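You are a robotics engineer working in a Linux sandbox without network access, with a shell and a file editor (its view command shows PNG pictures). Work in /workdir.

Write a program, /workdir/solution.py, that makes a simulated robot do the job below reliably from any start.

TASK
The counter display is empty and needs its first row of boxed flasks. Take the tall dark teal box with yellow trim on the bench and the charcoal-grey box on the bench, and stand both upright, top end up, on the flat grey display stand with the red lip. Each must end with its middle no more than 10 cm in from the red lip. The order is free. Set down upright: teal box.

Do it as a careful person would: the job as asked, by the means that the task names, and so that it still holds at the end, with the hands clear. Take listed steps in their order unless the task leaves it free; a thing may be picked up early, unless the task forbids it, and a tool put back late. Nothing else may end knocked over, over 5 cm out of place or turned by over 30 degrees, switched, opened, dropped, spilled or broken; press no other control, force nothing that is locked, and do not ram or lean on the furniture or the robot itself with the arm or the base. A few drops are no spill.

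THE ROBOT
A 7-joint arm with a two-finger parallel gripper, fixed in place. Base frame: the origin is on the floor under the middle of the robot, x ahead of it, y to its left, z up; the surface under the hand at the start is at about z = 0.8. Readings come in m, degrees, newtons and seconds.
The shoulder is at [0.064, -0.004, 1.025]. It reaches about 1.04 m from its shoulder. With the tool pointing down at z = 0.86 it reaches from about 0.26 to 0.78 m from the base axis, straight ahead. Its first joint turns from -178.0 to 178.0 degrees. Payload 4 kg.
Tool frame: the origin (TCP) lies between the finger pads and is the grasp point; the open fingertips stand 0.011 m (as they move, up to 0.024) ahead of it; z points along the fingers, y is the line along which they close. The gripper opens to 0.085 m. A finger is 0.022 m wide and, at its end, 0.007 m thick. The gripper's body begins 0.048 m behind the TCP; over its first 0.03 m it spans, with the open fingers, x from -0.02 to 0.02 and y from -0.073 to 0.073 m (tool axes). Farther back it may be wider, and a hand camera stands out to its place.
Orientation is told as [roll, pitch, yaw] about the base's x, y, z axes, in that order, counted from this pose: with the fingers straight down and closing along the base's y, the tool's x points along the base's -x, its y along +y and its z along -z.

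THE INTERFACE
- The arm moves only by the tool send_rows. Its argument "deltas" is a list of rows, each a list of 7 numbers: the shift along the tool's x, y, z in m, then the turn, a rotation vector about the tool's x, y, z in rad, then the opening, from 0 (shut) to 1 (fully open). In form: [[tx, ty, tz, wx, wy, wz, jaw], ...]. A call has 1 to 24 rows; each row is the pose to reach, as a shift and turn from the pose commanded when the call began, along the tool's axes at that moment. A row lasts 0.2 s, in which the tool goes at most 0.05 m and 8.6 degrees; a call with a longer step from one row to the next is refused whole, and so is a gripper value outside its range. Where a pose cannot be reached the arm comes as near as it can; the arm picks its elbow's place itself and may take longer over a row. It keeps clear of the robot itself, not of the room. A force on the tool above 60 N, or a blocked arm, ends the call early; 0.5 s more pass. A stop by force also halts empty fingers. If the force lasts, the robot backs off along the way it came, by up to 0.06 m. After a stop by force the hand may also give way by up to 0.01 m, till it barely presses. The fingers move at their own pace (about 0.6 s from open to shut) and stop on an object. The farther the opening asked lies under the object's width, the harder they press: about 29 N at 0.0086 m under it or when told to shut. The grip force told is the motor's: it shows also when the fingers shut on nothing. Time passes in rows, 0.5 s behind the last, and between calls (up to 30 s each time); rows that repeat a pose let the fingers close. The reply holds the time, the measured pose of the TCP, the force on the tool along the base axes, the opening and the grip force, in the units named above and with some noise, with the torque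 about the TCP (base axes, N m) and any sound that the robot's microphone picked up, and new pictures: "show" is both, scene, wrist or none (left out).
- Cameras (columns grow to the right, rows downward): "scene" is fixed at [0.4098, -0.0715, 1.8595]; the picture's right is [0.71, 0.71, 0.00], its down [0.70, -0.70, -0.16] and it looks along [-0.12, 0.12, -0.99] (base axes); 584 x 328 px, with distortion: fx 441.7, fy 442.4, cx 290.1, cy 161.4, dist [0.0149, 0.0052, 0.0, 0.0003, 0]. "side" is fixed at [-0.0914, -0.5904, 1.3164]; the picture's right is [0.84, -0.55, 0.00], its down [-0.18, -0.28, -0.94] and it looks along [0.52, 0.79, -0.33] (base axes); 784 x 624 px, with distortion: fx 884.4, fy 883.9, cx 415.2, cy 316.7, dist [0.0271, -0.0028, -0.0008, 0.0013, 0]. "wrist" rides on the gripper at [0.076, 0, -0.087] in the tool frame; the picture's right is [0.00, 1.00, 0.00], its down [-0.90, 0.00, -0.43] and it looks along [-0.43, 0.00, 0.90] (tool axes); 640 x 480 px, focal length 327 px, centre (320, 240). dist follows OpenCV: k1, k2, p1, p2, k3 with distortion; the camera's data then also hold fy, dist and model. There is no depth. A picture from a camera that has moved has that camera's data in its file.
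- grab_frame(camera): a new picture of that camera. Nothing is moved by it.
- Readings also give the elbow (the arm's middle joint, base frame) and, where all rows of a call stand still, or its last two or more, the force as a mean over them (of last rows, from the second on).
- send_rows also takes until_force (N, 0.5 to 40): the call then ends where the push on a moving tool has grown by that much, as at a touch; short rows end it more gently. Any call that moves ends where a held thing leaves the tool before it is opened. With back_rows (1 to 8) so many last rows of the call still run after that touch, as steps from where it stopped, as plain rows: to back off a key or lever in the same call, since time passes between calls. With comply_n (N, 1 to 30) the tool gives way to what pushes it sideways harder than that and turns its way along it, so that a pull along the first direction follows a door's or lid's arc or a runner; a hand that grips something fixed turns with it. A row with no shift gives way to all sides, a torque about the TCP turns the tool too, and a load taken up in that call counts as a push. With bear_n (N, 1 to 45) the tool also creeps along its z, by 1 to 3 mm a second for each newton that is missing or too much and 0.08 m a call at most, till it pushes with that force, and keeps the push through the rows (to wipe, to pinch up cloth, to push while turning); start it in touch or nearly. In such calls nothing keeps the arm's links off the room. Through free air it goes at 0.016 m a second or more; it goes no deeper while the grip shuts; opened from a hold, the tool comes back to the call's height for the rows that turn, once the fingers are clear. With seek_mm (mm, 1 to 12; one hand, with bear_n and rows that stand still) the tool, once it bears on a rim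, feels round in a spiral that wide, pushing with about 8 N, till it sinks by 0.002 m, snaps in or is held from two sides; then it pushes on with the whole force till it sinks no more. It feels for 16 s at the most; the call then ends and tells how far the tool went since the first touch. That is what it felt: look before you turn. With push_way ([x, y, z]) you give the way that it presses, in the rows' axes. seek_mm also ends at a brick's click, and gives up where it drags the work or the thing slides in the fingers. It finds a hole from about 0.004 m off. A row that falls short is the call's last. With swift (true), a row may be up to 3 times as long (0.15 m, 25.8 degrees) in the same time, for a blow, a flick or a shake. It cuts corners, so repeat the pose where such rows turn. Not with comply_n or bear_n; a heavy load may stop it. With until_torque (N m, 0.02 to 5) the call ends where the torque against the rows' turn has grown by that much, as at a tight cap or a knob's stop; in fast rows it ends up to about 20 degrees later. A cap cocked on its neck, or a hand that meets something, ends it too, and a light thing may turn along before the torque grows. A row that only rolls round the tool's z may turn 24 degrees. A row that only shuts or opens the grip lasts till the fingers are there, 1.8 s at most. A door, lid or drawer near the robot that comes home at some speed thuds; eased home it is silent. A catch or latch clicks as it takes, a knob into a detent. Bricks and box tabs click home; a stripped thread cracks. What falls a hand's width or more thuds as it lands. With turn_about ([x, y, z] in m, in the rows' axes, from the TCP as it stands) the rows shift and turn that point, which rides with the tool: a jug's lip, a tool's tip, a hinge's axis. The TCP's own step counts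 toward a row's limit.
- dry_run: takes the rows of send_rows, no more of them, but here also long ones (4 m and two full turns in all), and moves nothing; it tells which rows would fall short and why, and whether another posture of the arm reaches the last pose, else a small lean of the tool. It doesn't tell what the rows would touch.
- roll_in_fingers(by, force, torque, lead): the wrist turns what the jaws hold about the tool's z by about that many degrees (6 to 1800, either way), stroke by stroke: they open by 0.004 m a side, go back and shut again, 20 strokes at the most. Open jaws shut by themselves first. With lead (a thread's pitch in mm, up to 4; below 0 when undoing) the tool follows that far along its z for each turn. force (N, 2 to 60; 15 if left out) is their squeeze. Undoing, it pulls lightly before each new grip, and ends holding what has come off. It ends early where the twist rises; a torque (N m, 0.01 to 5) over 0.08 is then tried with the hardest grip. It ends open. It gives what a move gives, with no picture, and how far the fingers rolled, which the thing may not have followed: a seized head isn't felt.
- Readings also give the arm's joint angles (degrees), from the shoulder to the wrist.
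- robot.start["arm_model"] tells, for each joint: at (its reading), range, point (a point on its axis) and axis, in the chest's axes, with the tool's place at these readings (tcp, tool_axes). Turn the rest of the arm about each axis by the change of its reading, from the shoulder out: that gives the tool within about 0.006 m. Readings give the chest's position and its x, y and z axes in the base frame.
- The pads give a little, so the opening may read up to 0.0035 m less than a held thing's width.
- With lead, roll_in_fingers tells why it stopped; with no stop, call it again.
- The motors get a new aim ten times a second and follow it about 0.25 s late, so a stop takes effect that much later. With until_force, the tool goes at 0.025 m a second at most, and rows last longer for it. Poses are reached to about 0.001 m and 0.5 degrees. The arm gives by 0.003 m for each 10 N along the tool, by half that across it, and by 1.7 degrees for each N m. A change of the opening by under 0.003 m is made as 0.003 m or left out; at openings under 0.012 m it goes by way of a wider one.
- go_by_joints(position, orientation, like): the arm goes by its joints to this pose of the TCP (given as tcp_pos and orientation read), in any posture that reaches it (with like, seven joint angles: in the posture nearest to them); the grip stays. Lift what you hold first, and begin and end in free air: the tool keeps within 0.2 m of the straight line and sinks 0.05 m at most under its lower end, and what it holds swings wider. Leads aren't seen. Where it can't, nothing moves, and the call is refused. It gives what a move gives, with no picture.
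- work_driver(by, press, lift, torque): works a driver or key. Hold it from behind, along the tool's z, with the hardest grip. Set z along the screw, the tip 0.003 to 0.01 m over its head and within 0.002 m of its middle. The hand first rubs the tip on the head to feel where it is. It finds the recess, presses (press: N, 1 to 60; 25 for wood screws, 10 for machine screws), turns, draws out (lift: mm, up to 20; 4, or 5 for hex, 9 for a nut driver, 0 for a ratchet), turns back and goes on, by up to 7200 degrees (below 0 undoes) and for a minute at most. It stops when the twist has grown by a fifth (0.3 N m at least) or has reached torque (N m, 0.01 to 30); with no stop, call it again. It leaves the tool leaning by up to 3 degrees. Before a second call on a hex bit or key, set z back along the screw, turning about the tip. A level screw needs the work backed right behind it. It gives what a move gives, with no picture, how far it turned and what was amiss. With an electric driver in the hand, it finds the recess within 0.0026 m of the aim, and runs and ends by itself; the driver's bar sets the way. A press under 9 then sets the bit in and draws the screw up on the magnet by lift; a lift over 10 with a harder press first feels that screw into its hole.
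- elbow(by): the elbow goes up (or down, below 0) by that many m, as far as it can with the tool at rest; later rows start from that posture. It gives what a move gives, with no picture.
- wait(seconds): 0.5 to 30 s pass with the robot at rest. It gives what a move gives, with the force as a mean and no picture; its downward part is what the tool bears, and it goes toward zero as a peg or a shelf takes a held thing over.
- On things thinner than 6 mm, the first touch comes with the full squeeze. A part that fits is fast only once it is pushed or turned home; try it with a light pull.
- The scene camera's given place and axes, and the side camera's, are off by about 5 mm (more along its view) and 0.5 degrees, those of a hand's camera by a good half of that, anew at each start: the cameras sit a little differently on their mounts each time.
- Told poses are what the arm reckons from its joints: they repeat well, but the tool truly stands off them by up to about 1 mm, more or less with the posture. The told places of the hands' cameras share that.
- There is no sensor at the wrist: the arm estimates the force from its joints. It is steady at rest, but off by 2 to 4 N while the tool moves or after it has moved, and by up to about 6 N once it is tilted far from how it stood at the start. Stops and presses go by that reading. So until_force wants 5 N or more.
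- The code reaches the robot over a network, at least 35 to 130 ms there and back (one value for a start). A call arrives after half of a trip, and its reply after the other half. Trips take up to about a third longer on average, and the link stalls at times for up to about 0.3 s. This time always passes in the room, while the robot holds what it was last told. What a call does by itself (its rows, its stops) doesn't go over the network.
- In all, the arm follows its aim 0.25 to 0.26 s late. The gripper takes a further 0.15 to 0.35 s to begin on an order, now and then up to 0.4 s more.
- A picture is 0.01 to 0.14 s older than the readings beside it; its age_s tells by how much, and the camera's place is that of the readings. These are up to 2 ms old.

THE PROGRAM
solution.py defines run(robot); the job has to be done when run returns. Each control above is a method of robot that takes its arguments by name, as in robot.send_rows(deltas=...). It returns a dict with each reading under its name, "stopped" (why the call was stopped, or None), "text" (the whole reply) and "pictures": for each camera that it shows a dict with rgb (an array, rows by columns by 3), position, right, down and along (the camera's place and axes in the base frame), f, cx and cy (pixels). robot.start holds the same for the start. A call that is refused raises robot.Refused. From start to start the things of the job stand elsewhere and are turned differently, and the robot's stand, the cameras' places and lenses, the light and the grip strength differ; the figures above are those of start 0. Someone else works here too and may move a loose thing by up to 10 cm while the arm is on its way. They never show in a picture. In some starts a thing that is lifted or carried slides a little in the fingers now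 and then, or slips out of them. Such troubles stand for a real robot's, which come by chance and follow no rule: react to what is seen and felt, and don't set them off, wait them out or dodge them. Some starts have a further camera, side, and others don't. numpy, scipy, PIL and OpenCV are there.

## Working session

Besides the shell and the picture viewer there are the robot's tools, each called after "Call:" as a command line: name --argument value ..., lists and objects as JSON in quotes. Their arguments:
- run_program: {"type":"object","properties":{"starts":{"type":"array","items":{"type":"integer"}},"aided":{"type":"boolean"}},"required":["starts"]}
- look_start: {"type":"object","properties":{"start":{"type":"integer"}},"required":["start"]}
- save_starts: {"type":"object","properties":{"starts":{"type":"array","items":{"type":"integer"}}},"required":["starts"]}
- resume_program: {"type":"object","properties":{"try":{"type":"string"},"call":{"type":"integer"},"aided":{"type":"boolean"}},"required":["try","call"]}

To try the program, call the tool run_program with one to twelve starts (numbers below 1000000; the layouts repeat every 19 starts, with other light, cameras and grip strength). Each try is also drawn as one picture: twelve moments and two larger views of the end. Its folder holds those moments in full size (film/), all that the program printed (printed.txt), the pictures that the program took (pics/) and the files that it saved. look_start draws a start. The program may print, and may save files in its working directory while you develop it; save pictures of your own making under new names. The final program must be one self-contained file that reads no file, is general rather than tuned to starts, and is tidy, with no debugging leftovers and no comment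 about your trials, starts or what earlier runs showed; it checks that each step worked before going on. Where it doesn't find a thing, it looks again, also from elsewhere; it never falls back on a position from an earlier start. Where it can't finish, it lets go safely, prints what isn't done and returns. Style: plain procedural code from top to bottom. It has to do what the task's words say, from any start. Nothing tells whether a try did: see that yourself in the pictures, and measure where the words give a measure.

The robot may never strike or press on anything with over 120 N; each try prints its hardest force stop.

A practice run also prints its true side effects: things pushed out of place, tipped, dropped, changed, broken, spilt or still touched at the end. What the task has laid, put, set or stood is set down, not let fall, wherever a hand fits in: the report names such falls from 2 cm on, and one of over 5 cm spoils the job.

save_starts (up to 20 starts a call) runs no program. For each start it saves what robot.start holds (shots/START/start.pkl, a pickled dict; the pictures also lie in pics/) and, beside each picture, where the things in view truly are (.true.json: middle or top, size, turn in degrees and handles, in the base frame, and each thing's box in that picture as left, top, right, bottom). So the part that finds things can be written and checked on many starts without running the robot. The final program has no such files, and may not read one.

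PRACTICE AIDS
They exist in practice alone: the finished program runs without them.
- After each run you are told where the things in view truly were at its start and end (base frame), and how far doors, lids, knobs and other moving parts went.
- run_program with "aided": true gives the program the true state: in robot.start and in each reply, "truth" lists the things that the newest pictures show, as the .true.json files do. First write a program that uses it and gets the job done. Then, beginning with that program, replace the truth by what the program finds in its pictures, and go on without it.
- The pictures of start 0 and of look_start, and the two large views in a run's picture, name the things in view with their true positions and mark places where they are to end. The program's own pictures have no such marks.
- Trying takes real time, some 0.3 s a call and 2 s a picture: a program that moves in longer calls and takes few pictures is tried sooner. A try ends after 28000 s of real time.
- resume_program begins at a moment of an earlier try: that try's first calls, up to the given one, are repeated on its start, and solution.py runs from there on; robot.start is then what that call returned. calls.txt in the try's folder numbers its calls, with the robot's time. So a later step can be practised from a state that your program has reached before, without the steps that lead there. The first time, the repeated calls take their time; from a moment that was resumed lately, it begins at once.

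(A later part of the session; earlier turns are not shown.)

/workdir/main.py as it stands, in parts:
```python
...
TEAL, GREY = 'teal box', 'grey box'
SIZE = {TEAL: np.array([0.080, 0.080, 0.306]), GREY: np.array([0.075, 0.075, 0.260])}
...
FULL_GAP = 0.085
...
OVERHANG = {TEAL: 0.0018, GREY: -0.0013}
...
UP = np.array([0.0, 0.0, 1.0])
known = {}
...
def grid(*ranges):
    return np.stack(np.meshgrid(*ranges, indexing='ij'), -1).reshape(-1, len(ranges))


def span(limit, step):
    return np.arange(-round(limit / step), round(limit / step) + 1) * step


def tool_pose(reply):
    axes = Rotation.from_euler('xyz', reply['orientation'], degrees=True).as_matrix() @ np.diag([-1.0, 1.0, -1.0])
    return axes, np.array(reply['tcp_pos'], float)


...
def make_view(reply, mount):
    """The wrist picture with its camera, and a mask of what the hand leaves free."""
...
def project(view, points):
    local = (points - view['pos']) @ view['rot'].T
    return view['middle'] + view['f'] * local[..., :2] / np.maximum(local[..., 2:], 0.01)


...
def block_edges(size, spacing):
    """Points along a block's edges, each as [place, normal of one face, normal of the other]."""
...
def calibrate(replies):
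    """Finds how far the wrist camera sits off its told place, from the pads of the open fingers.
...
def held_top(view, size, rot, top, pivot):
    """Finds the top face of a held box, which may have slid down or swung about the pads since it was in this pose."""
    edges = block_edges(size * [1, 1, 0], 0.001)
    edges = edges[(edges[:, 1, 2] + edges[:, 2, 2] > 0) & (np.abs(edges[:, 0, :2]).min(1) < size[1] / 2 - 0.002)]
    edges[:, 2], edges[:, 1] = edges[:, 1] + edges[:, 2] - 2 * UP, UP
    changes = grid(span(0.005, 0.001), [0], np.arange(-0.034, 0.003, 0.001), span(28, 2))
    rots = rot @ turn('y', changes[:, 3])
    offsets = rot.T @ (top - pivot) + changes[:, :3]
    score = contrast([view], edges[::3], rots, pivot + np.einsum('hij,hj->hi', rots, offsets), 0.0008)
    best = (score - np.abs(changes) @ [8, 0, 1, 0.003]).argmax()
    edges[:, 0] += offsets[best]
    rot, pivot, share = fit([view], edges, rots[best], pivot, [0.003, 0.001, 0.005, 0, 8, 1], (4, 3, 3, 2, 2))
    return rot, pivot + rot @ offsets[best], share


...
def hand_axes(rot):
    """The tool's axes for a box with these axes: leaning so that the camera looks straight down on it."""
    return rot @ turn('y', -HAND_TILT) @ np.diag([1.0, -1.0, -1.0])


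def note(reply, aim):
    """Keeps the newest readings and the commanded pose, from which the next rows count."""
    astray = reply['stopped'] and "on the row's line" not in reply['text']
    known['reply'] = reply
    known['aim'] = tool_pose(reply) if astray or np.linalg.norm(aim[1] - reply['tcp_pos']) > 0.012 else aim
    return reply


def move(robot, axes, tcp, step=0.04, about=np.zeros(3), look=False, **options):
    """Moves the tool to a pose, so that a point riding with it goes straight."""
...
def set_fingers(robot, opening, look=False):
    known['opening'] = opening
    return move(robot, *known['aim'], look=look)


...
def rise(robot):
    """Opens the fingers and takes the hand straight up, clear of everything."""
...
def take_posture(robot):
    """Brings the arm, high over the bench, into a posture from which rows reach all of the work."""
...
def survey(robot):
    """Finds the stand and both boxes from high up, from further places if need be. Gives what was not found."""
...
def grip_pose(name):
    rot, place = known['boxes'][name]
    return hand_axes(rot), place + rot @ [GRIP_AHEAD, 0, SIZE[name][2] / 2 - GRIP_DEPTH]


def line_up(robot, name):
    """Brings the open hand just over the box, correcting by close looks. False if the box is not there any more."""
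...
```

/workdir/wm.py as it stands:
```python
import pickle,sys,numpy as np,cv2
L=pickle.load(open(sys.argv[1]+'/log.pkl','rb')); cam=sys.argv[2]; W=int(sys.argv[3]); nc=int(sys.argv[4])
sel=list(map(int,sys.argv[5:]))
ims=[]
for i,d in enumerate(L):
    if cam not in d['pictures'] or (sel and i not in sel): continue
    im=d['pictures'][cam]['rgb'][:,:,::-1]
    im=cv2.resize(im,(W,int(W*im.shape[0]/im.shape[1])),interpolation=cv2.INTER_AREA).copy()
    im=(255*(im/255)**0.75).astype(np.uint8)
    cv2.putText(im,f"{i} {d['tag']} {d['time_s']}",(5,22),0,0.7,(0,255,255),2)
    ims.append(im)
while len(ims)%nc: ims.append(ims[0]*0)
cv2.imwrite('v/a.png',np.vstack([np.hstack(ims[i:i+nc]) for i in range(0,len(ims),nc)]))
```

```bash
cd /workdir && cut -c1-150 runs/007_start0/out.txt | sed -n 9,100p; python - <<'E'
import pickle
L=pickle.load(open('/workdir/runs/007_start0/log.pkl','rb'))
for d in L:
    if d['tag'] in('carry','grip'): print(d['text']); 
    if d['tag']=='carry': break
print(L[-1].keys())
E
```

```text
  find_box: teal box 0.77 0.0 lean 0 [0.4292 0.2002 0.9534]
  find_box: grey box 0.61 -43.4 lean 0 [ 0.2879 -0.0916  0.9275]
4 line_up 17.1 [0.4332,0.2002,1.2248] F [1.0,0.9,0.3] 0.0852 0.2  [([0.43,0.2,0.953],0),([0.291,-0.09,0.93],0)]
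  refine_box: 0.70 -0.1 [0.4275 0.1995 0.9489]
5 line_up 18.6 [0.4312,0.1998,1.135] F [2.2,-0.2,0.5] 0.0852 0.0  [([0.43,0.2,0.953],0),([0.291,-0.09,0.93],0)]
  refine_box: 0.81 -0.2 [0.4284 0.2    0.9536]
- grip 19.5 [0.433,0.1999,1.1301] F [2.1,0.5,1.2] 0.0852 0.1  
- grip 21.9 [0.4324,0.2001,1.0849] F [0.9,-0.4,1.7] 0.0852 0.1  
6 grip 23.2 [0.4322,0.2,1.0853] F [0.5,-0.5,1.7] 0.0788 22.7  [([0.43,0.2,0.953],0),([0.291,-0.09,0.93],0)]
  held_top: 0.76 lean 0.2
7 carry 24.4 [0.4321,0.1999,1.0977] F [-0.2,-0.3,-4.7] 0.0788 22.5  [([0.43,0.2,0.965],0),([0.291,-0.09,0.93],0)]
  held_top: 0.75 lean 0.0
  check_hold: True slid 0.0 swung 0.0 foot [-0.103   0.102   0.0124]
8 carry 25.9 [0.4679,0.1875,1.097] F [-0.4,0.4,-5.3] 0.0788 22.4  [([0.466,0.188,0.964],0),([0.291,-0.09,0.93],0)]
  held_top: 0.81 lean 0.3
  check_hold: True slid 0.0 swung 0.0 foot [-0.0672  0.0901  0.0117]
  find_stand: 0.90 0.0 [0.532 0.096 0.8  ]
9 carry 27.6 [0.4675,0.1878,1.1303] F [1.5,2.1,-4.2] 0.0788 22.6  [([0.466,0.188,0.998],0),([0.291,-0.09,0.93],0)]
  held_top: 0.81 lean 0.2
  check_hold: True slid 0.0 swung 0.0 foot [-0.0676  0.0899  0.045 ]
10 carry 29.6 [0.6039,0.1872,1.1295] F [1.0,-0.6,-3.9] 0.0788 22.6  [([0.602,0.187,0.997],0),([0.291,-0.09,0.93],0)]
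  held_top: 0.82 lean 0.2
  check_hold: True slid 0.0 swung 0.0 foot [0.0688 0.0893 0.0442]
11 set_down 32.1 [0.6046,0.1872,1.1073] F [1.0,0.6,-1.9] 0.0788 22.2 ['stopped in row 8: the force on the tool changed by as much as was aske'] [([0.6
  held_top: 0.81 lean 0.1
  check_hold: True slid 0.0 swung 0.0 foot [0.069  0.0898 0.022 ]
- rise 33.5 [0.6046,0.1872,1.1075] F [0.7,0.7,-0.2] 0.0852 0.1  
- rise 35.3 [0.6047,0.1868,1.2197] F [1.6,0.2,-1.9] 0.0852 0.1  
  shelve: teal box
12 survey 37.4 [0.3592,0.2394,1.3301] F [2.3,1.0,-0.5] 0.0852 0.0  [([0.602,0.187,0.975],0),([0.291,-0.09,0.93],0)]
13 survey 39.8 [0.5496,0.0792,1.3305] F [0.3,0.4,-0.2] 0.0852 0.0  [([0.602,0.187,0.975],0),([0.291,-0.09,0.93],0)]
14 survey 41.9 [0.3594,-0.1207,1.3297] F [1.8,1.6,0.3] 0.0852 0.0  [([0.602,0.187,0.975],0),([0.291,-0.09,0.93],0)]
  calibrate: 0.85 [0.0013 0.0039 0.0051]
  find_stand: 1.07 0.0 [0.53 0.1  0.8 ]
  find_box: teal box 0.50 -0.5 lean 0 [0.6012 0.1864 0.9749]
  find_box: grey box 0.62 -43.5 lean 0 [ 0.2878 -0.0917  0.9275]
15 line_up 47.2 [0.2898,-0.0943,1.1793] F [3.0,1.0,1.4] 0.0852 0.1  [([0.602,0.187,0.975],0),([0.291,-0.09,0.93],0)]
  refine_box: 0.70 -45.3 [ 0.2895 -0.0894  0.9271]
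16 line_up 48.7 [0.2923,-0.0923,1.089] F [0.4,1.6,0.6] 0.0852 0.0  [([0.602,0.187,0.975],0),([0.291,-0.09,0.93],0)]
  refine_box: 0.52 -45.2 [ 0.2897 -0.0894  0.928 ]
- grip 49.6 [0.2921,-0.0923,1.0839] F [-0.1,1.4,1.6] 0.0852 0.1  
- grip 51.9 [0.292,-0.0921,1.0391] F [1.2,0.8,1.9] 0.0852 0.0  
17 grip 53.3 [0.2923,-0.0916,1.0396] F [0.9,1.5,4.1] 0.0732 22.5  [([0.602,0.187,0.975],0),([0.291,-0.09,0.93],0)]
  held_top: 0.96 lean 1.0
18 carry 55.1 [0.2925,-0.0913,1.0519] F [1.6,1.2,-4.3] 0.0732 18.0  [([0.602,0.187,0.975],0),([0.291,-0.089,0.942],0)]
  held_top: 0.96 lean 0.2
  check_hold: True slid 0.0 swung 0.0 foot [-0.2415 -0.1897  0.0123]
19 carry 56.6 [0.3276,-0.0708,1.051] F [0.5,0.1,-2.4] 0.0732 17.4  [([0.602,0.187,0.975],0),([0.327,-0.069,0.942],0)]
  held_top: 0.94 lean 0.4
  check_hold: True slid 0.0 swung 0.0 foot [-0.2048 -0.1688  0.0114]
20 carry 58.2 [0.3616,-0.0512,1.0508] F [0.2,0.4,-1.5] 0.0732 17.7  [([0.602,0.187,0.975],0),([0.36,-0.05,0.941],0)]
  held_top: 0.93 lean 0.2
  check_hold: True slid 0.0 swung 0.0 foot [-0.1717 -0.1498  0.0112]
21 carry 59.8 [0.3962,-0.031,1.0517] F [0.2,-0.7,-1.8] 0.0732 18.2  [([0.602,0.187,0.975],0),([0.395,-0.029,0.942],0)]
  held_top: 0.91 lean 0.3
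  check_hold: True slid 0.0 swung 0.0 foot [-0.137  -0.1303  0.0121]
22 carry 61.4 [0.4305,-0.0098,1.0517] F [1.1,-0.2,-2.0] 0.0732 18.3  [([0.602,0.187,0.975],0),([0.429,-0.009,0.942],0)]
  held_top: 0.91 lean 0.4
  check_hold: True slid 0.0 swung 0.0 foot [-0.1025 -0.1091  0.0121]
23 carry 63.0 [0.4647,0.0108,1.0516] F [1.1,-0.4,-3.3] 0.0732 17.7  [([0.602,0.187,0.975],0),([0.463,0.011,0.942],1)]
  held_top: 0.90 lean 0.7
  check_hold: True slid 0.0 swung 0.0 foot [-0.0671 -0.0894  0.012 ]
  find_stand: 0.70 0.0 [0.532 0.096 0.8  ]
24 carry 64.8 [0.4645,0.0111,1.0845] F [1.7,1.2,-3.7] 0.0732 17.9  [([0.602,0.187,0.975],0),([0.463,0.012,0.975],1)]
  held_top: 0.90 lean 0.3
  check_hold: True slid 0.0 swung 0.0 foot [-0.0673 -0.0891  0.0449]
25 carry 66.5 [0.6008,0.0109,1.0842] F [0.5,0.4,-2.7] 0.0732 18.4  [([0.602,0.187,0.975],0),([0.599,0.011,0.975],0)]
  held_top: 0.90 lean 0.4
  check_hold: True slid 0.0 swung 0.0 foot [ 0.0681 -0.0908  0.0446]
26 set_down 69.0 [0.601,0.0115,1.0614] F [1.2,1.0,-1.9] 0.0732 18.5 ['stopped in row 8: the force on the tool changed by as much as was aske'] [([0.60
  held_top: 0.86 lean 0.4
  check_hold: True slid 0.0 swung 0.0 foot [ 0.0679 -0.0902  0.0218]
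- rise 70.4 [0.6012,0.0115,1.0616] F [1.2,1.1,0.1] 0.0848 0.0  
- rise 72.6 [0.6006,0.0113,1.2199] F [1.1,0.6,0.3] 0.0848 0.1  
  shelve: grey box
27 survey 74.9 [0.3596,-0.1196,1.3297] F [2.4,0.4,0.1] 0.0848 0.1  [([0.602,0.187,0.975],0),([0.599,0.012,0.952],0)]
28 survey 77.9 [0.5495,0.0803,1.3299] F [1.7,-0.1,-0.6] 0.0848 0.0  [([0.602,0.187,0.975],0),([0.599,0.012,0.952],0)]
29 survey 80.8 [0.3599,0.2397,1.3295] F [1.9,-0.8,0.1] 0.0848 0.0  [([0.602,0.187,0.975],0),([0.599,0.012,0.952],0)]
  calibrate: 0.86 [0.0013 0.0037 0.0051]
  find_stand: 0.69 0.0 [0.53 0.1  0.8 ]
  find_box: teal box 0.58 -3.2 lean 0 [0.6011 0.1858 0.9755]
  find_box: grey box 0.88 -0.4 lean 0 [0.5985 0.0106 0.9501]
time_s: 23.2
tcp_pos: [0.4322, 0.2, 1.0853]
orientation: [-0.1, 25.1, 179.9]
wrist_force: [0.5, -0.5, 1.7]
mean force: [0.68, -0.71, 1.96]
moment: [-0.13, 0.38, 0.27]
finger_gap: 0.0788
grip_force: 22.7
joint angles: [22.1, 1.8, -17.8, 103.0, 19.5, 57.0, -48.0]
elbow: [0.072, -0.0011, 1.445]
joints allow a turn about the tool's z of: [120.0, -220.0]
chest position: [0.0, -0.0001, 1.0248]
chest axes: [[1.0, 0.0, 0.0], [0.0, 1.0, 0.0], [0.0, 0.0, 1.0]]
time_s: 24.4
tcp_pos: [0.4321, 0.1999, 1.0977]
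orientation: [0.0, 25.1, 179.9]
wrist_force: [-0.2, -0.3, -4.7]
moment: [-0.15, 0.03, 0.14]
finger_gap: 0.0788
grip_force: 22.5
joint angles: [22.0, 1.3, -17.8, 101.1, 18.9, 59.2, -46.9]
elbow: [0.069, -0.0021, 1.445]
joints allow a turn about the tool's z of: [120.0, -220.0]
chest position: [0.0, -0.0001, 1.0248]
chest axes: [[1.0, 0.0, 0.0], [0.0, 1.0, 0.0], [0.0, 0.0, 1.0]]
dict_keys(['stopped', 'text', 'time_s', 'tcp_pos', 'orientation', 'wrist_force', 'moment', 'finger_gap', 'grip_force', 'joint angles', 'elbow', "joints allow a turn about the tool's z of", 'chest position', 'chest axes', 'truth', 'pictures', 'tag'])
```

```bash
cd /workdir && cat > dev_force.py <<'E'


def _run(robot):
    known.clear()
    known.update(opening=FULL_GAP, mount=(0.0, np.zeros(3)), boxes={})
    note(robot.start, tool_pose(robot.start))
    take_posture(robot)
    survey(robot)
    for name in [GREY]:
        if line_up(robot, name):
            axes, tcp = grip_pose(name)
            move(robot, axes, tcp, 0.01)
            w = SIZE[name][1]
            for seq in [[4.5]] * 6 + [[4]] * 4 + [[3.5]] * 4 + [[5]] * 3:
                s = []
                for u in seq:
                    r = set_fingers(robot, w - u / 1000)
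                    s.append((u, r['finger_gap'], r['grip_force'], 'crack' in r['text']))
                    r = robot.wait(seconds=1)
                    s.append((r['finger_gap'], r['grip_force']))
                print(name, s, 'crack' in r['text'])
                set_fingers(robot, FULL_GAP)
        rise(robot)
E
cat main.py dev_tail.py dev_force.py > solution.py
```

```text
(no output)
```

Call:
run_program --starts '[17,11,47,8,26]' --aided true

```text
start 17: the program ran to its end; ended at 95 s after 60 calls; force stops 0; side effects: none; picture: runs/011_start17/film.png
truly, at the start (base frame, m): flask box middle [0.43, 0.2, 0.953], turned -90.0 degrees; front of the counter display stand top [0.583, 0.1, 0.821], turned 0.0 degrees; sipper box middle [0.328, -0.092, 0.93], turned -15.0 degrees; middle front flask box lid middle [0.426, 0.2, 1.106], turned to -0.0 degrees (shut 0.0, open 170.0)
truly, at the end (base frame, m): flask box middle [0.43, 0.2, 0.953], turned -90.0 degrees; front of the counter display stand top [0.583, 0.1, 0.821], turned 0.0 degrees; sipper box middle [0.329, -0.092, 0.93], turned -15.0 degrees; middle front flask box lid middle [0.426, 0.2, 1.106], turned to -0.0 degrees (shut 0.0, open 170.0)
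truly, parts that move: middle front flask box lid turns from 0 (shut) to 170 (open) degrees: -0 at the start, -0 to -0 on the way, -0 at the end; kitchen scale tare button slides from 0 (shut) to 2 (open) mm: -0 at the start, -0 to -0 on the way, -0 at the end
grey box [(4.5, 0.0733, 18.1, False), (0.0733, 17.6)] False
grey box [(4.5, 0.0733, 17.2, False), (0.0733, 16.2)] False
grey box [(4.5, 0.0733, 15.1, False), (0.0733, 15.4)] False
grey box [(4.5, 0.0728, 17.5, False), (0.0728, 17.3)] False
grey box [(4.5, 0.0728, 16.3, False), (0.0728, 16.8)] False
grey box [(4.5, 0.0728, 16.5, False), (0.0728, 16.6)] False
grey box [(4, 0.0728, 14.7, False), (0.0728, 14.8)] False
grey box [(4, 0.0733, 13.2, False), (0.0733, 13.5)] False
grey box [(4, 0.0728, 14.6, False), (0.0733, 14.8)] False
grey box [(4, 0.0728, 14.2, False), (0.0728, 13.8)] False
grey box [(3.5, 0.0736, 8.7, False), (0.0736, 8.4)] False
grey box [(3.5, 0.0733, 9.0, False), (0.0733, 8.8)] False
grey box [(3.5, 0.0733, 11.1, False), (0.0733, 11.2)] False
grey box [(3.5, 0.0733, 9.7, False), (0.0733, 9.4)] False
grey box [(5, 0.0728, 16.7, False), (0.0728, 16.6)] False
grey box [(5, 0.0728, 18.0, False), (0.0728, 17.9)] False
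grey box [(5, 0.0723, 13.9, False), (0.0723, 13.2)] False

start 11: the program ran to its end; ended at 102 s after 60 calls; force stops 0; side effects: none; picture: runs/011_start11/film.png
truly, at the start (base frame, m): flask box middle [0.48, 0.15, 0.953], turned -90.0 degrees; front of the counter display stand top [0.633, 0.05, 0.821], turned 0.0 degrees; sipper box middle [0.383, -0.118, 0.93], turned 78.0 degrees; middle front flask box lid middle [0.476, 0.15, 1.106], turned to -0.0 degrees (shut 0.0, open 170.0)
truly, at the end (base frame, m): flask box middle [0.48, 0.15, 0.953], turned -90.0 degrees; front of the counter display stand top [0.633, 0.05, 0.821], turned 0.0 degrees; sipper box middle [0.385, -0.119, 0.93], turned 78.0 degrees; middle front flask box lid middle [0.476, 0.15, 1.106], turned to -0.0 degrees (shut 0.0, open 170.0)
truly, parts that move: middle front flask box lid turns from 0 (shut) to 170 (open) degrees: -0 at the start, -0 to -0 on the way, -0 at the end; kitchen scale tare button slides from 0 (shut) to 2 (open) mm: -0 at the start, -0 to -0 on the way, -0 at the end
grey box [(4.5, 0.0733, 15.8, False), (0.0733, 15.4)] False
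grey box [(4.5, 0.0733, 17.4, False), (0.0733, 17.5)] False
grey box [(4.5, 0.0733, 15.8, False), (0.0733, 16.1)] False
grey box [(4.5, 0.0733, 15.3, False), (0.0733, 15.8)] False
grey box [(4.5, 0.0733, 18.3, False), (0.0733, 14.5)] False
grey box [(4.5, 0.0733, 15.2, False), (0.0733, 15.0)] False
grey box [(4, 0.0736, 12.5, False), (0.0736, 12.9)] False
grey box [(4, 0.0733, 12.4, False), (0.0733, 12.9)] False
grey box [(4, 0.0736, 12.8, False), (0.0736, 12.8)] False
grey box [(4, 0.0736, 12.3, False), (0.0736, 12.4)] False
grey box [(3.5, 0.0736, 10.8, False), (0.0736, 10.7)] False
grey box [(3.5, 0.0736, 10.1, False), (0.0736, 9.9)] False
grey box [(3.5, 0.0736, 9.4, False), (0.0736, 9.8)] False
grey box [(3.5, 0.0736, 9.3, False), (0.0736, 9.3)] False
grey box [(5, 0.0733, 16.0, False), (0.0733, 16.7)] False
grey box [(5, 0.0733, 16.4, False), (0.0733, 16.2)] False
grey box [(5, 0.0733, 16.3, False), (0.0733, 16.9)] False

start 47: the program ran to its end; ended at 97 s after 60 calls; force stops 0; side effects: none; picture: runs/011_start47/film.png
truly, at the start (base frame, m): flask box middle [0.53, 0.15, 0.953], turned -90.0 degrees; front of the counter display stand top [0.683, 0.05, 0.821], turned 0.0 degrees; sipper box middle [0.534, -0.082, 0.93], turned 81.0 degrees; kitchen scale tare button middle [0.644, -0.35, 0.819], slid to -0.0 (shut 0.0, open 0.002); middle front flask box lid middle [0.526, 0.15, 1.106], turned to -0.0 degrees (shut 0.0, open 170.0)
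truly, at the end (base frame, m): flask box middle [0.53, 0.15, 0.953], turned -90.0 degrees; front of the counter display stand top [0.683, 0.05, 0.821], turned 0.0 degrees; sipper box middle [0.535, -0.082, 0.93], turned 81.0 degrees; middle front flask box lid middle [0.526, 0.15, 1.106], turned to -0.0 degrees (shut 0.0, open 170.0)
truly, parts that move: kitchen scale tare button slides from 0 (shut) to 2 (open) mm: -0 at the start, -0 to -0 on the way, -0 at the end; middle front flask box lid turns from 0 (shut) to 170 (open) degrees: -0 at the start, -0 to -0 on the way, -0 at the end
grey box [(4.5, 0.0732, 14.9, False), (0.0735, 15.1)] False
grey box [(4.5, 0.0732, 17.1, False), (0.0732, 17.7)] False
grey box [(4.5, 0.0732, 16.1, False), (0.0732, 16.6)] False
grey box [(4.5, 0.0732, 13.7, False), (0.0732, 13.8)] False
grey box [(4.5, 0.0732, 14.8, False), (0.0732, 14.9)] False
grey box [(4.5, 0.0732, 15.0, False), (0.0732, 15.1)] False
grey box [(4, 0.0735, 11.9, False), (0.0735, 12.6)] False
grey box [(4, 0.0735, 12.4, False), (0.0735, 12.6)] False
grey box [(4, 0.0735, 12.1, False), (0.0735, 12.0)] False
grey box [(4, 0.0735, 12.3, False), (0.0735, 12.2)] False
grey box [(3.5, 0.0735, 8.7, False), (0.0735, 8.9)] False
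grey box [(3.5, 0.0735, 9.3, False), (0.0735, 9.5)] False
grey box [(3.5, 0.0735, 9.8, False), (0.0735, 9.2)] False
grey box [(3.5, 0.0735, 9.3, False), (0.0735, 9.1)] False
grey box [(5, 0.0732, 15.7, False), (0.0732, 16.2)] False
grey box [(5, 0.0732, 15.7, False), (0.0732, 16.1)] False
grey box [(5, 0.0732, 16.2, False), (0.0732, 16.6)] False

start 8: the program ran to its end; ended at 94 s after 60 calls; force stops 0; side effects: none; picture: runs/011_start8/film.png
truly, at the start (base frame, m): flask box middle [0.43, 0.15, 0.953], turned -90.0 degrees; front of the counter display stand top [0.583, 0.05, 0.821], turned 0.0 degrees; sipper box middle [0.397, -0.151, 0.93], turned -150.0 degrees; middle front flask box lid middle [0.426, 0.15, 1.106], turned to -0.0 degrees (shut 0.0, open 170.0); flask cap middle [0.715, 0.325, 1.069], turned -90.0 degrees
truly, at the end (base frame, m): flask box middle [0.43, 0.15, 0.953], turned -90.0 degrees; front of the counter display stand top [0.583, 0.05, 0.821], turned 0.0 degrees; sipper box middle [0.395, -0.152, 0.93], turned -150.0 degrees; middle front flask box lid middle [0.426, 0.15, 1.106], turned to -0.0 degrees (shut 0.0, open 170.0)
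truly, parts that move: middle front flask box lid turns from 0 (shut) to 170 (open) degrees: -0 at the start, -0 to -0 on the way, -0 at the end; kitchen scale tare button slides from 0 (shut) to 2 (open) mm: -0 at the start, -0 to -0 on the way, -0 at the end
grey box [(4.5, 0.0732, 17.6, False), (0.0732, 17.3)] False
grey box [(4.5, 0.0732, 16.8, False), (0.0732, 16.8)] False
grey box [(4.5, 0.0732, 17.4, False), (0.0732, 17.5)] False
grey box [(4.5, 0.0732, 17.4, False), (0.0732, 17.9)] False
grey box [(4.5, 0.0737, 15.2, False), (0.0737, 15.3)] False
grey box [(4.5, 0.0732, 18.9, False), (0.0732, 17.8)] False
grey box [(4, 0.0732, 15.5, False), (0.0732, 15.3)] False
grey box [(4, 0.0732, 16.1, False), (0.0737, 15.2)] False
grey box [(4, 0.0732, 14.7, False), (0.0732, 15.0)] False
grey box [(4, 0.0732, 15.2, False), (0.0732, 14.8)] False
grey box [(3.5, 0.0737, 11.9, False), (0.0737, 12.2)] False
grey box [(3.5, 0.0737, 11.9, False), (0.0737, 11.7)] False
grey box [(3.5, 0.0737, 11.5, False), (0.0737, 11.6)] False
grey box [(3.5, 0.0737, 12.1, False), (0.0737, 12.5)] False
grey box [(5, 0.0732, 17.4, False), (0.0732, 18.5)] False
grey box [(5, 0.0732, 20.0, False), (0.0732, 20.4)] False
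grey box [(5, 0.0732, 19.5, False), (0.0732, 19.2)] False

start 26: the program ran to its end; ended at 96 s after 60 calls; force stops 0; side effects: none; picture: runs/011_start26/film.png
truly, at the start (base frame, m): flask box middle [0.43, 0.252, 0.953], turned -90.0 degrees; front of the counter display stand top [0.583, 0.15, 0.821], turned 0.0 degrees; sipper box middle [0.434, -0.099, 0.93], turned 79.0 degrees; middle front flask box lid middle [0.426, 0.255, 1.107], turned to -0.0 degrees (shut 0.0, open 170.0); flask cap middle [0.715, 0.425, 1.069], turned -90.0 degrees; steel flask middle [0.715, 0.425, 0.939], turned -90.0 degrees
truly, at the end (base frame, m): flask box middle [0.43, 0.25, 0.953], turned -90.0 degrees; front of the counter display stand top [0.583, 0.15, 0.821], turned 0.0 degrees; sipper box middle [0.436, -0.1, 0.93], turned 79.0 degrees; middle front flask box lid middle [0.426, 0.25, 1.106], turned to -0.0 degrees (shut 0.0, open 170.0); kitchen scale tare button middle [0.544, -0.25, 0.819], slid to -0.0 (shut 0.0, open 0.002)
truly, parts that move: middle front flask box lid turns from 0 (shut) to 170 (open) degrees: -0 at the start, -0 to -0 on the way, -0 at the end; kitchen scale tare button slides from 0 (shut) to 2 (open) mm: -0 at the start, -0 to -0 on the way, -0 at the end
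grey box [(4.5, 0.0736, 16.2, False), (0.0736, 16.2)] False
grey box [(4.5, 0.0736, 18.5, False), (0.0736, 18.4)] False
grey box [(4.5, 0.0733, 18.0, False), (0.0736, 18.5)] False
grey box [(4.5, 0.0736, 18.6, False), (0.0736, 18.5)] False
grey box [(4.5, 0.0733, 18.2, False), (0.0733, 18.6)] False
grey box [(4.5, 0.0733, 18.2, False), (0.0733, 17.9)] False
grey box [(4, 0.0736, 15.8, False), (0.0736, 15.1)] False
grey box [(4, 0.0736, 15.7, False), (0.0736, 15.7)] False
grey box [(4, 0.0736, 15.8, False), (0.0736, 15.6)] False
grey box [(4, 0.0736, 15.1, False), (0.0736, 16.0)] False
grey box [(3.5, 0.0736, 12.2, False), (0.0736, 12.2)] False
grey box [(3.5, 0.0736, 11.8, False), (0.0736, 11.5)] False
grey box [(3.5, 0.0736, 11.9, False), (0.0736, 12.2)] False
grey box [(3.5, 0.0739, 12.2, False), (0.0739, 12.4)] False
grey box [(5, 0.0733, 19.8, False), (0.0733, 19.1)] False
grey box [(5, 0.0733, 20.3, False), (0.0733, 19.9)] False
grey box [(5, 0.0733, 20.1, False), (0.0733, 20.0)] False
```

```bash
cd /workdir && cat > t16.py <<'E'
import pickle,glob,time,sys
from main import *
import main
np.set_printoptions(precision=1,suppress=True)
E=[]
for f in sorted(glob.glob('runs/009_*/log.pkl')):
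    L=pickle.load(open(f,'rb'))
    mount=calibrate([d for d in L if d['tag']=='survey'])[1]
    for i,d in enumerate(L):
        if 'info' not in d: continue
        name,k,rot,top=d['info']
        T={t['name']:t for t in d['truth']}
        t=T.get('flask box' if name==TEAL else 'sipper box')
        if t: top=np.array(t['centre'])+UP*SIZE[name][2]/2
        A,tcp=tool_pose(d); view=make_view(d,mount)
        if k==0:
            size=SIZE[name].copy(); size[1]=min(d['finger_gap']+OVERHANG[name],size[1]+0.001)
            r,p,s=held_top(view,size,rot,top,tcp)
            front=p+0.4*size[0]*r[:,0]
            size[1]*=np.clip((view['pos']-top)[2]/(view['pos']-front)[2],0.975,1.025)
            seat=hand_axes(np.eye(3)).T, A.T@(np.r_[p[:2],top[2]]-tcp)
        if d['grip_force']<4: continue
        t0=time.time()
        r,p,s=held_top(view,size,A@seat[0],tcp+A@seat[1],tcp)
        pitch=np.degrees(Rotation.from_matrix((A@seat[0]).T@rot).as_rotvec()[1])
        e=1000*rot.T@(p-top); lean=np.degrees(Rotation.from_matrix(rot.T@r).as_rotvec()[1])
        rel=1000*rot.T@(top-tcp)
        E.append([*e,lean,s,name==TEAL])
        if abs(lean)>3 or abs(e).max()>4 or s<0.5: print(f[5:-8],i,name,k,'true pitch %.0f'%pitch,rel,'err',e,'%.1f'%lean,'%.2f'%s,'%.2fs'%(time.time()-t0))
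E=np.array(E); np.set_printoptions(precision=2)
for k in (0,1): print(len(E),np.median(E[E[:,5]==k],0),np.std(E[E[:,5]==k],0))
E
python - <<'E'
s=open('/workdir/main.py').read()
s=s.replace("changes = grid(span(0.005, 0.001), [0], np.arange(-0.034, 0.003, 0.001), span(28, 2))","changes = grid(np.arange(-0.036, 0.016, 0.001), [0], np.arange(-0.034, 0.003, 0.001), span(28, 4))")
s=s.replace("np.abs(changes) @ [8, 0, 1, 0.003]","np.abs(changes) @ [1.5, 0, 1, 0.003]")
open('/workdir/main.py','w').write(s)
E
python t16.py
```

```text
009_start11 9 teal box 3 true pitch 1 [-24.2  -0.1   5.5] err [0.3 0.7 8.6] 2.9 0.57 0.63s
009_start11 16 teal box 10 true pitch -0 [-25.1   0.2  17.9] err [ -4.3   0.4 -12.8] 0.7 0.68 0.67s
009_start11 17 teal box 11 true pitch 19 [-13.5   0.2   4.4] err [ 1.   0.6 -8.2] -12.9 0.91 0.67s
009_start11 22 grey box 1 true pitch 19 [-2.9 -0.5  0.6] err [-0.2  0.3 -4.3] -10.4 0.89 0.58s
009_start11 27 grey box 6 true pitch -3 [-16.2   0.2   8.9] err [ 1.4 -0.1 10.5] 2.2 0.88 0.57s
009_start11 28 grey box 7 true pitch -20 [-7.5  0.3 -0.2] err [ 2.3 -0.2 13.4] 27.3 0.73 0.63s
009_start16 17 teal box 11 true pitch 12 [-9.7  0.  -1.8] err [ 5.2  0.6 -1.3] 0.8 0.87 0.76s
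009_start16 23 grey box 2 true pitch -3 [-20.9   0.4  14.9] err [ 0.  -0.1 -0.4] 3.4 0.70 0.65s
009_start17 9 teal box 3 true pitch -23 [-23.5   0.    3.6] err [13.   0.5 17.8] 23.9 0.52 0.73s
009_start17 12 teal box 6 true pitch 3 [-28.3  -0.2  15.8] err [1.  0.7 5.5] -2.2 0.58 0.74s
009_start17 13 teal box 7 true pitch 14 [-23.7   0.1  -0.4] err [-0.   0.2 -0.2] -3.7 0.77 0.70s
009_start17 28 grey box 7 true pitch 13 [-29.5   0.1   3.6] err [ 0.4  0.2 -0.6] -9.1 0.85 0.56s
009_start17 32 grey box 11 true pitch -24 [3.2 0.1 3.7] err [-0.7  0.4  8.1] 18.4 0.67 0.56s
009_start18 9 teal box 3 true pitch -8 [-20.3   0.3  12.8] err [-1.9  0.   1.4] 8.8 0.90 0.68s
009_start18 13 teal box 7 true pitch 21 [-28.2   0.7   5.9] err [ 2.7 -0.4  6.7] -20.5 0.76 0.74s
009_start18 28 grey box 7 true pitch -10 [-22.   -0.1  -2.1] err [ 7.5 -0.6  0. ] 0.1 0.70 0.72s
009_start18 30 grey box 9 true pitch -9 [-2.7 -0.3  2.6] err [ 0.2 -0.3  2. ] 7.2 0.60 0.69s
009_start18 32 grey box 11 true pitch -9 [ 3.3 -0.2  5.7] err [-0.7 -0.4 -0.3] 0.0 0.34 0.72s
009_start2 16 teal box 10 true pitch 0 [-13.2   0.7   7.8] err [-0.7 -0.4  5.1] 8.6 0.75 0.72s
009_start2 22 grey box 1 true pitch -24 [-2.2  0.3  1. ] err [-0.  -0.4  8.7] 16.3 0.52 0.64s
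009_start2 26 grey box 5 true pitch 25 [-4.4  0.3  0.4] err [-0.2 -0.1  1.3] 3.1 0.95 0.65s
009_start2 28 grey box 7 true pitch -13 [-5.1 -0.1  2.4] err [0.5 0.3 7.5] 13.5 0.74 0.66s
009_start2 31 grey box 10 true pitch -0 [-32.5  -0.   10.7] err [-0.6  0.6  2.5] 16.4 0.75 0.72s
009_start2 32 grey box 11 true pitch 18 [-17.8   1.4  -0.9] err [-1.4 -1.3  0.4] -7.1 0.90 0.65s
009_start41 9 teal box 3 true pitch 15 [-27.5   0.   -2.6] err [-0.1  0.8  0.6] -14.2 0.75 0.75s
009_start41 12 teal box 6 true pitch -1 [-32.4  -0.3  16.1] err [ 2.2  1.1 -5.8] 0.7 0.76 0.69s
009_start41 17 teal box 11 true pitch 3 [-26.2   0.5   7. ] err [ 0.7  0.3 11.5] 1.5 0.69 0.72s
009_start41 24 grey box 3 true pitch -14 [-16.7   0.1   4.9] err [ 2.9 -0.1 16.8] 14.3 0.75 0.62s
009_start41 25 grey box 4 true pitch -4 [-4.4  0.  12.2] err [-0.4  0.1  6.9] 13.2 0.93 0.62s
009_start41 32 grey box 11 true pitch -22 [6.7 0.2 7. ] err [-1.7  0.2  0.7] 0.3 0.40 0.64s
009_start41 33 grey box 12 true pitch -4 [-7.1  0.3 11.3] err [ 0.5 -0.2  8.1] 14.3 0.94 0.65s
009_start47 9 teal box 3 true pitch 22 [-30.1  -0.4   1.6] err [1.9 1.5 1.7] -21.5 0.82 0.73s
009_start47 13 teal box 7 true pitch -24 [-28.4  -0.1   2.2] err [ 1.8  1.3 18.7] 24.0 0.71 0.64s
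009_start47 17 teal box 11 true pitch 5 [-32.2   0.1   6. ] err [ 0.8  1.  13. ] -4.3 0.87 0.69s
009_start47 24 grey box 3 true pitch -24 [-0.5  0.1  0.3] err [-1.1 -0.4  3.6] 6.8 0.34 0.62s
009_start47 26 grey box 5 true pitch -23 [-4.5 -0.1  3.2] err [ 1.5  0.6 11.3] 21.0 0.70 0.61s
009_start47 28 grey box 7 true pitch -24 [-2.1 -0.3  5.6] err [-0.2 -0.1 10.3] 19.3 0.59 0.62s
009_start8 7 teal box 1 true pitch -17 [-5.9 -0.2  6.1] err [ 4.1 -0.2  0.2] 0.9 0.42 0.74s
009_start8 9 teal box 3 true pitch -23 [ 2.7  0.1 -3.9] err [ 0.5 -0.4 12.4] 23.6 0.53 0.75s
009_start8 17 teal box 11 true pitch 11 [-10.2  -0.3   1.8] err [5.6 0.5 0.6] 1.7 0.85 0.77s
208 [-0.2   0.12  0.18  0.05  0.9   0.  ] [1.04 0.46 3.19 5.66 0.12 0.  ]
208 [-0.49  0.22  0.    0.42  0.8   1.  ] [1.85 0.45 3.87 5.57 0.09 0.  ]
```

```bash
cd /workdir && python wm.py runs/009_start11 wrist 420 4 6 9 16 17 21 22 27 28 && cp v/a.png v/b.png && python wm.py runs/009_start41 wrist 420 4 6 9 12 17 21 24 25 33 && python -c "
import cv2,numpy as np
cv2.imwrite('v/c.png',np.vstack([cv2.imread('v/b.png'),cv2.imread('v/a.png')]))"
```

```text
(no output)
```

View /workdir/v/c.png

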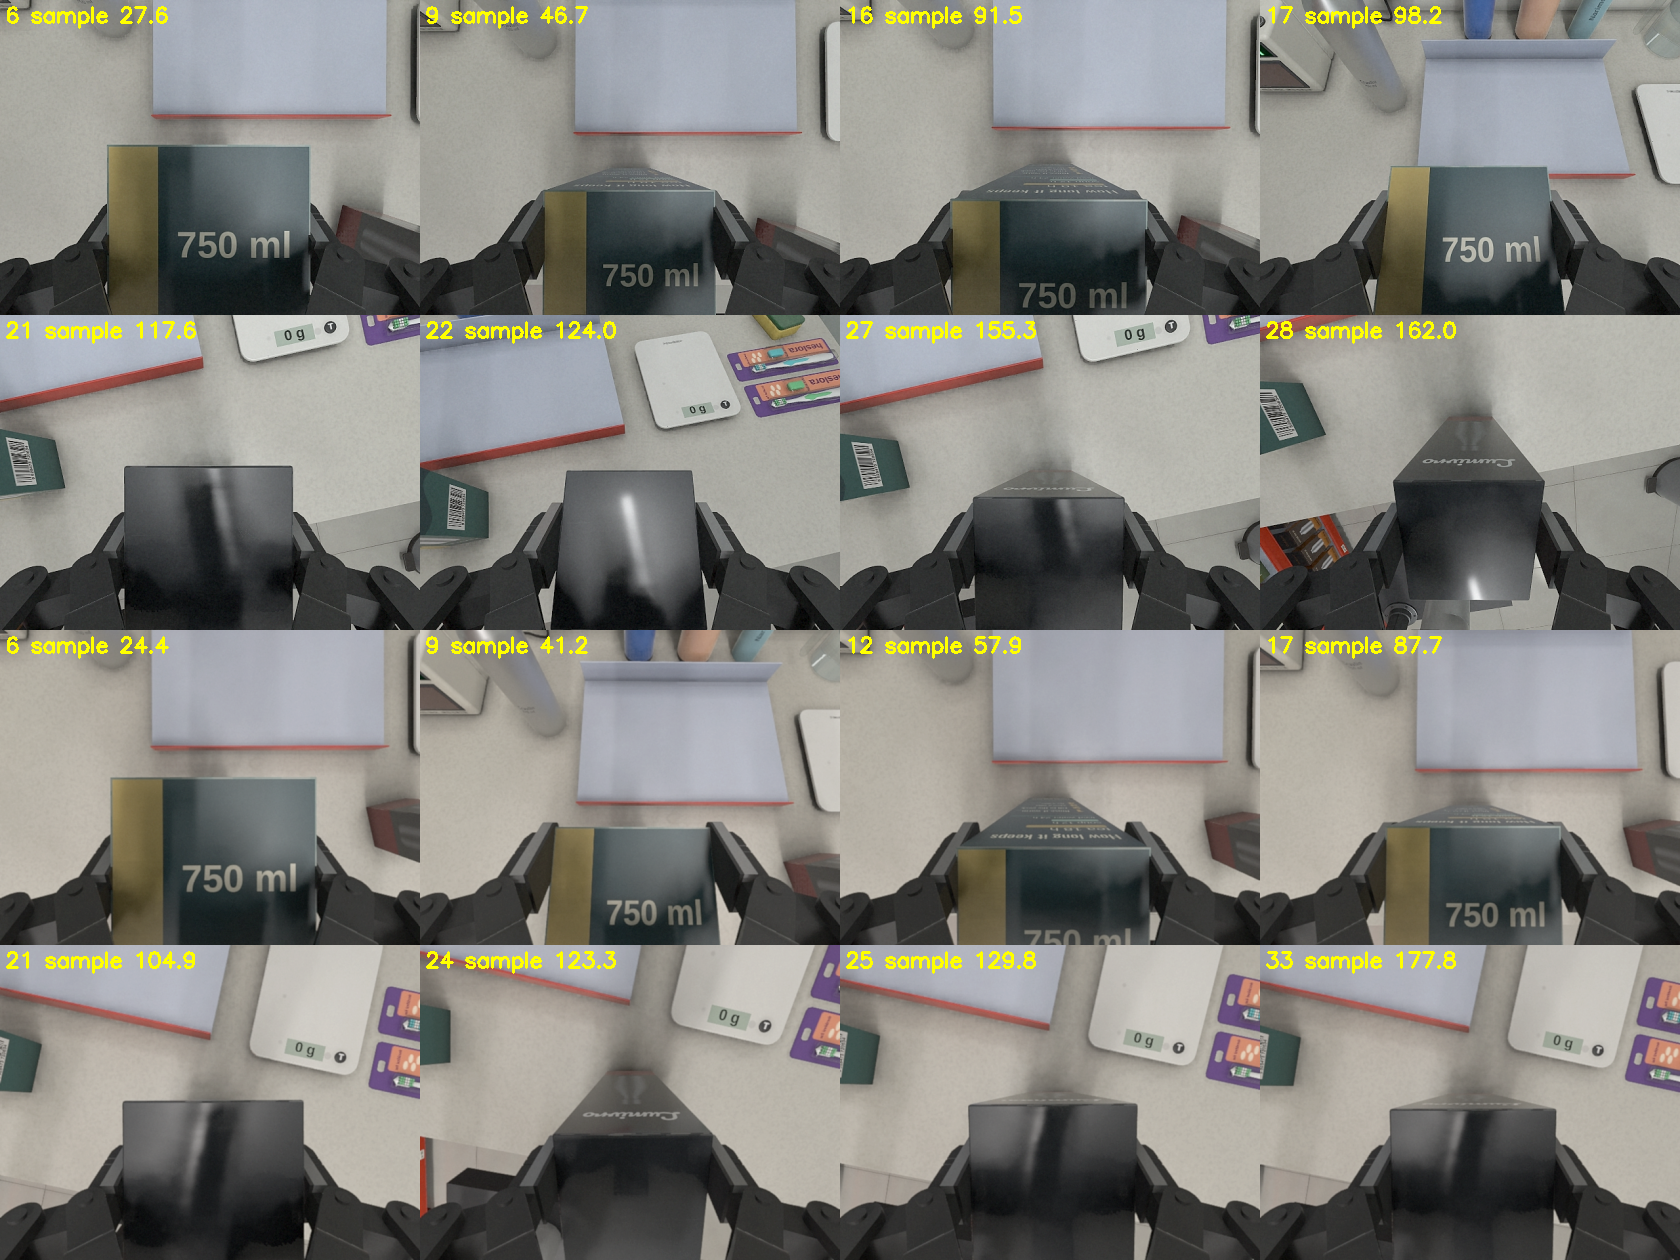

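```bash
cd /workdir && cat > mk9.py <<'E'
import pickle,glob
from main import *
out=[]
for f in sorted(glob.glob('runs/009_*/log.pkl')):
    L=pickle.load(open(f,'rb'))
    mount=calibrate([d for d in L if d['tag']=='survey'])[1]
    for i,d in enumerate(L):
        if 'info' not in d: continue
        name,k,rot,top=d['info']
        T={t['name']:t for t in d['truth']}
        t=T.get('flask box' if name==TEAL else 'sipper box')
        if t: top=np.array(t['centre'])+UP*SIZE[name][2]/2
        if k and d['grip_force']<4: continue
        d={kk:d[kk] for kk in ('orientation','tcp_pos','finger_gap','pictures')}
        out.append((f[9:-8],i,name,k,rot,top,mount,d))
pickle.dump(out,open('v/set9.pkl','wb'))
E
python mk9.py; cat > t16.py <<'E'
import pickle,glob,time,sys
from main import *
from multiprocessing import Pool
np.set_printoptions(precision=1,suppress=True)
S=pickle.load(open('v/set9.pkl','rb'))
def draw(im,view,size,r,p,col):
    e=block_edges(size,0.002); e=e[(e[:,0,2]>size[2]/2-1e-6)|(e[:,0,0]>size[0]/2-1e-6)]
    for q in project(view,(e[:,0]-UP*size[2]/2)@r.T+p): cv2.circle(im,(int(q[0]+.5),int(q[1]+.5)),1,col,-1)
def job(key):
    E=[];txt=[];ims=[]
    for n,i,name,k,rot,top,mount,d in S:
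        if (n,name)!=key: continue
        A,tcp=tool_pose(d); view=make_view(d,mount)
        if k==0:
            size=SIZE[name].copy(); size[1]=min(d['finger_gap']+OVERHANG[name],size[1]+0.001)
            r,p,s=held_top(view,size,rot,top,tcp)
            front=p+0.4*size[0]*r[:,0]
            size[1]*=np.clip((view['pos']-top)[2]/(view['pos']-front)[2],0.975,1.025)
            seat=hand_axes(np.eye(3)).T, A.T@(np.r_[p[:2],top[2]]-tcp)
        t0=time.time()
        r,p,s=held_top(view,size,A@seat[0],tcp+A@seat[1],tcp)
        pitch=np.degrees(Rotation.from_matrix((A@seat[0]).T@rot).as_rotvec()[1])
        e=1000*rot.T@(p-top); lean=np.degrees(Rotation.from_matrix(rot.T@r).as_rotvec()[1])
        rel=1000*rot.T@(top-tcp)
        E.append([*e,lean,s,name==TEAL])
        if abs(lean)>3 or abs(e[2])>4 or s<0.45:
            txt.append(' '.join(map(str,[n,i,name,k,'true pitch %.0f'%pitch,rel,'err',e,'%.1f'%lean,'%.2f'%s,'%.2fs'%(time.time()-t0)])))
            im=(255*(d['pictures']['wrist']['rgb'][:,:,::-1]/255)**0.6).astype(np.uint8).copy()
            im[view['free']==0]=(im[view['free']==0]*0.7+[50,0,0]).astype(np.uint8)
            draw(im,view,size,r,p,(0,0,255)); 
            cv2.putText(im,'%s %d p%.0f e%.0f'%(n,i,pitch,lean),(125,185),0,0.6,(0,255,255),2)
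            ims.append(im[165:,120:520])
    return E,txt,ims
R=Pool(8).map(job,sorted({(s[0],s[2]) for s in S}))
E=np.array(sum([r[0] for r in R],[])); print('\n'.join(sum([r[1] for r in R],[])))
ims=sum([r[2] for r in R],[])[:16]
if ims:
    while len(ims)%4: ims.append(ims[0]*0)
    cv2.imwrite('v/a.png',np.vstack([np.hstack(ims[i:i+4]) for i in range(0,len(ims),4)]))
np.set_printoptions(precision=2)
print('bad>3',(abs(E[:,3])>3).sum(),'bad>6',(abs(E[:,3])>6).sum(),'z>4',(abs(E[:,2])>4).sum())
for k in (0,1): print(len(E),np.median(E[E[:,5]==k],0),np.std(E[E[:,5]==k],0))
E
nproc; OMP_NUM_THREADS=1 python t16.py | tail -3
```

```text
2
bad>3 28 bad>6 24 z>4 23
208 [-0.2   0.12  0.18  0.05  0.9   0.  ] [1.04 0.46 3.19 5.66 0.12 0.  ]
208 [-0.49  0.22  0.    0.42  0.8   1.  ] [1.85 0.45 3.87 5.57 0.09 0.  ]
```

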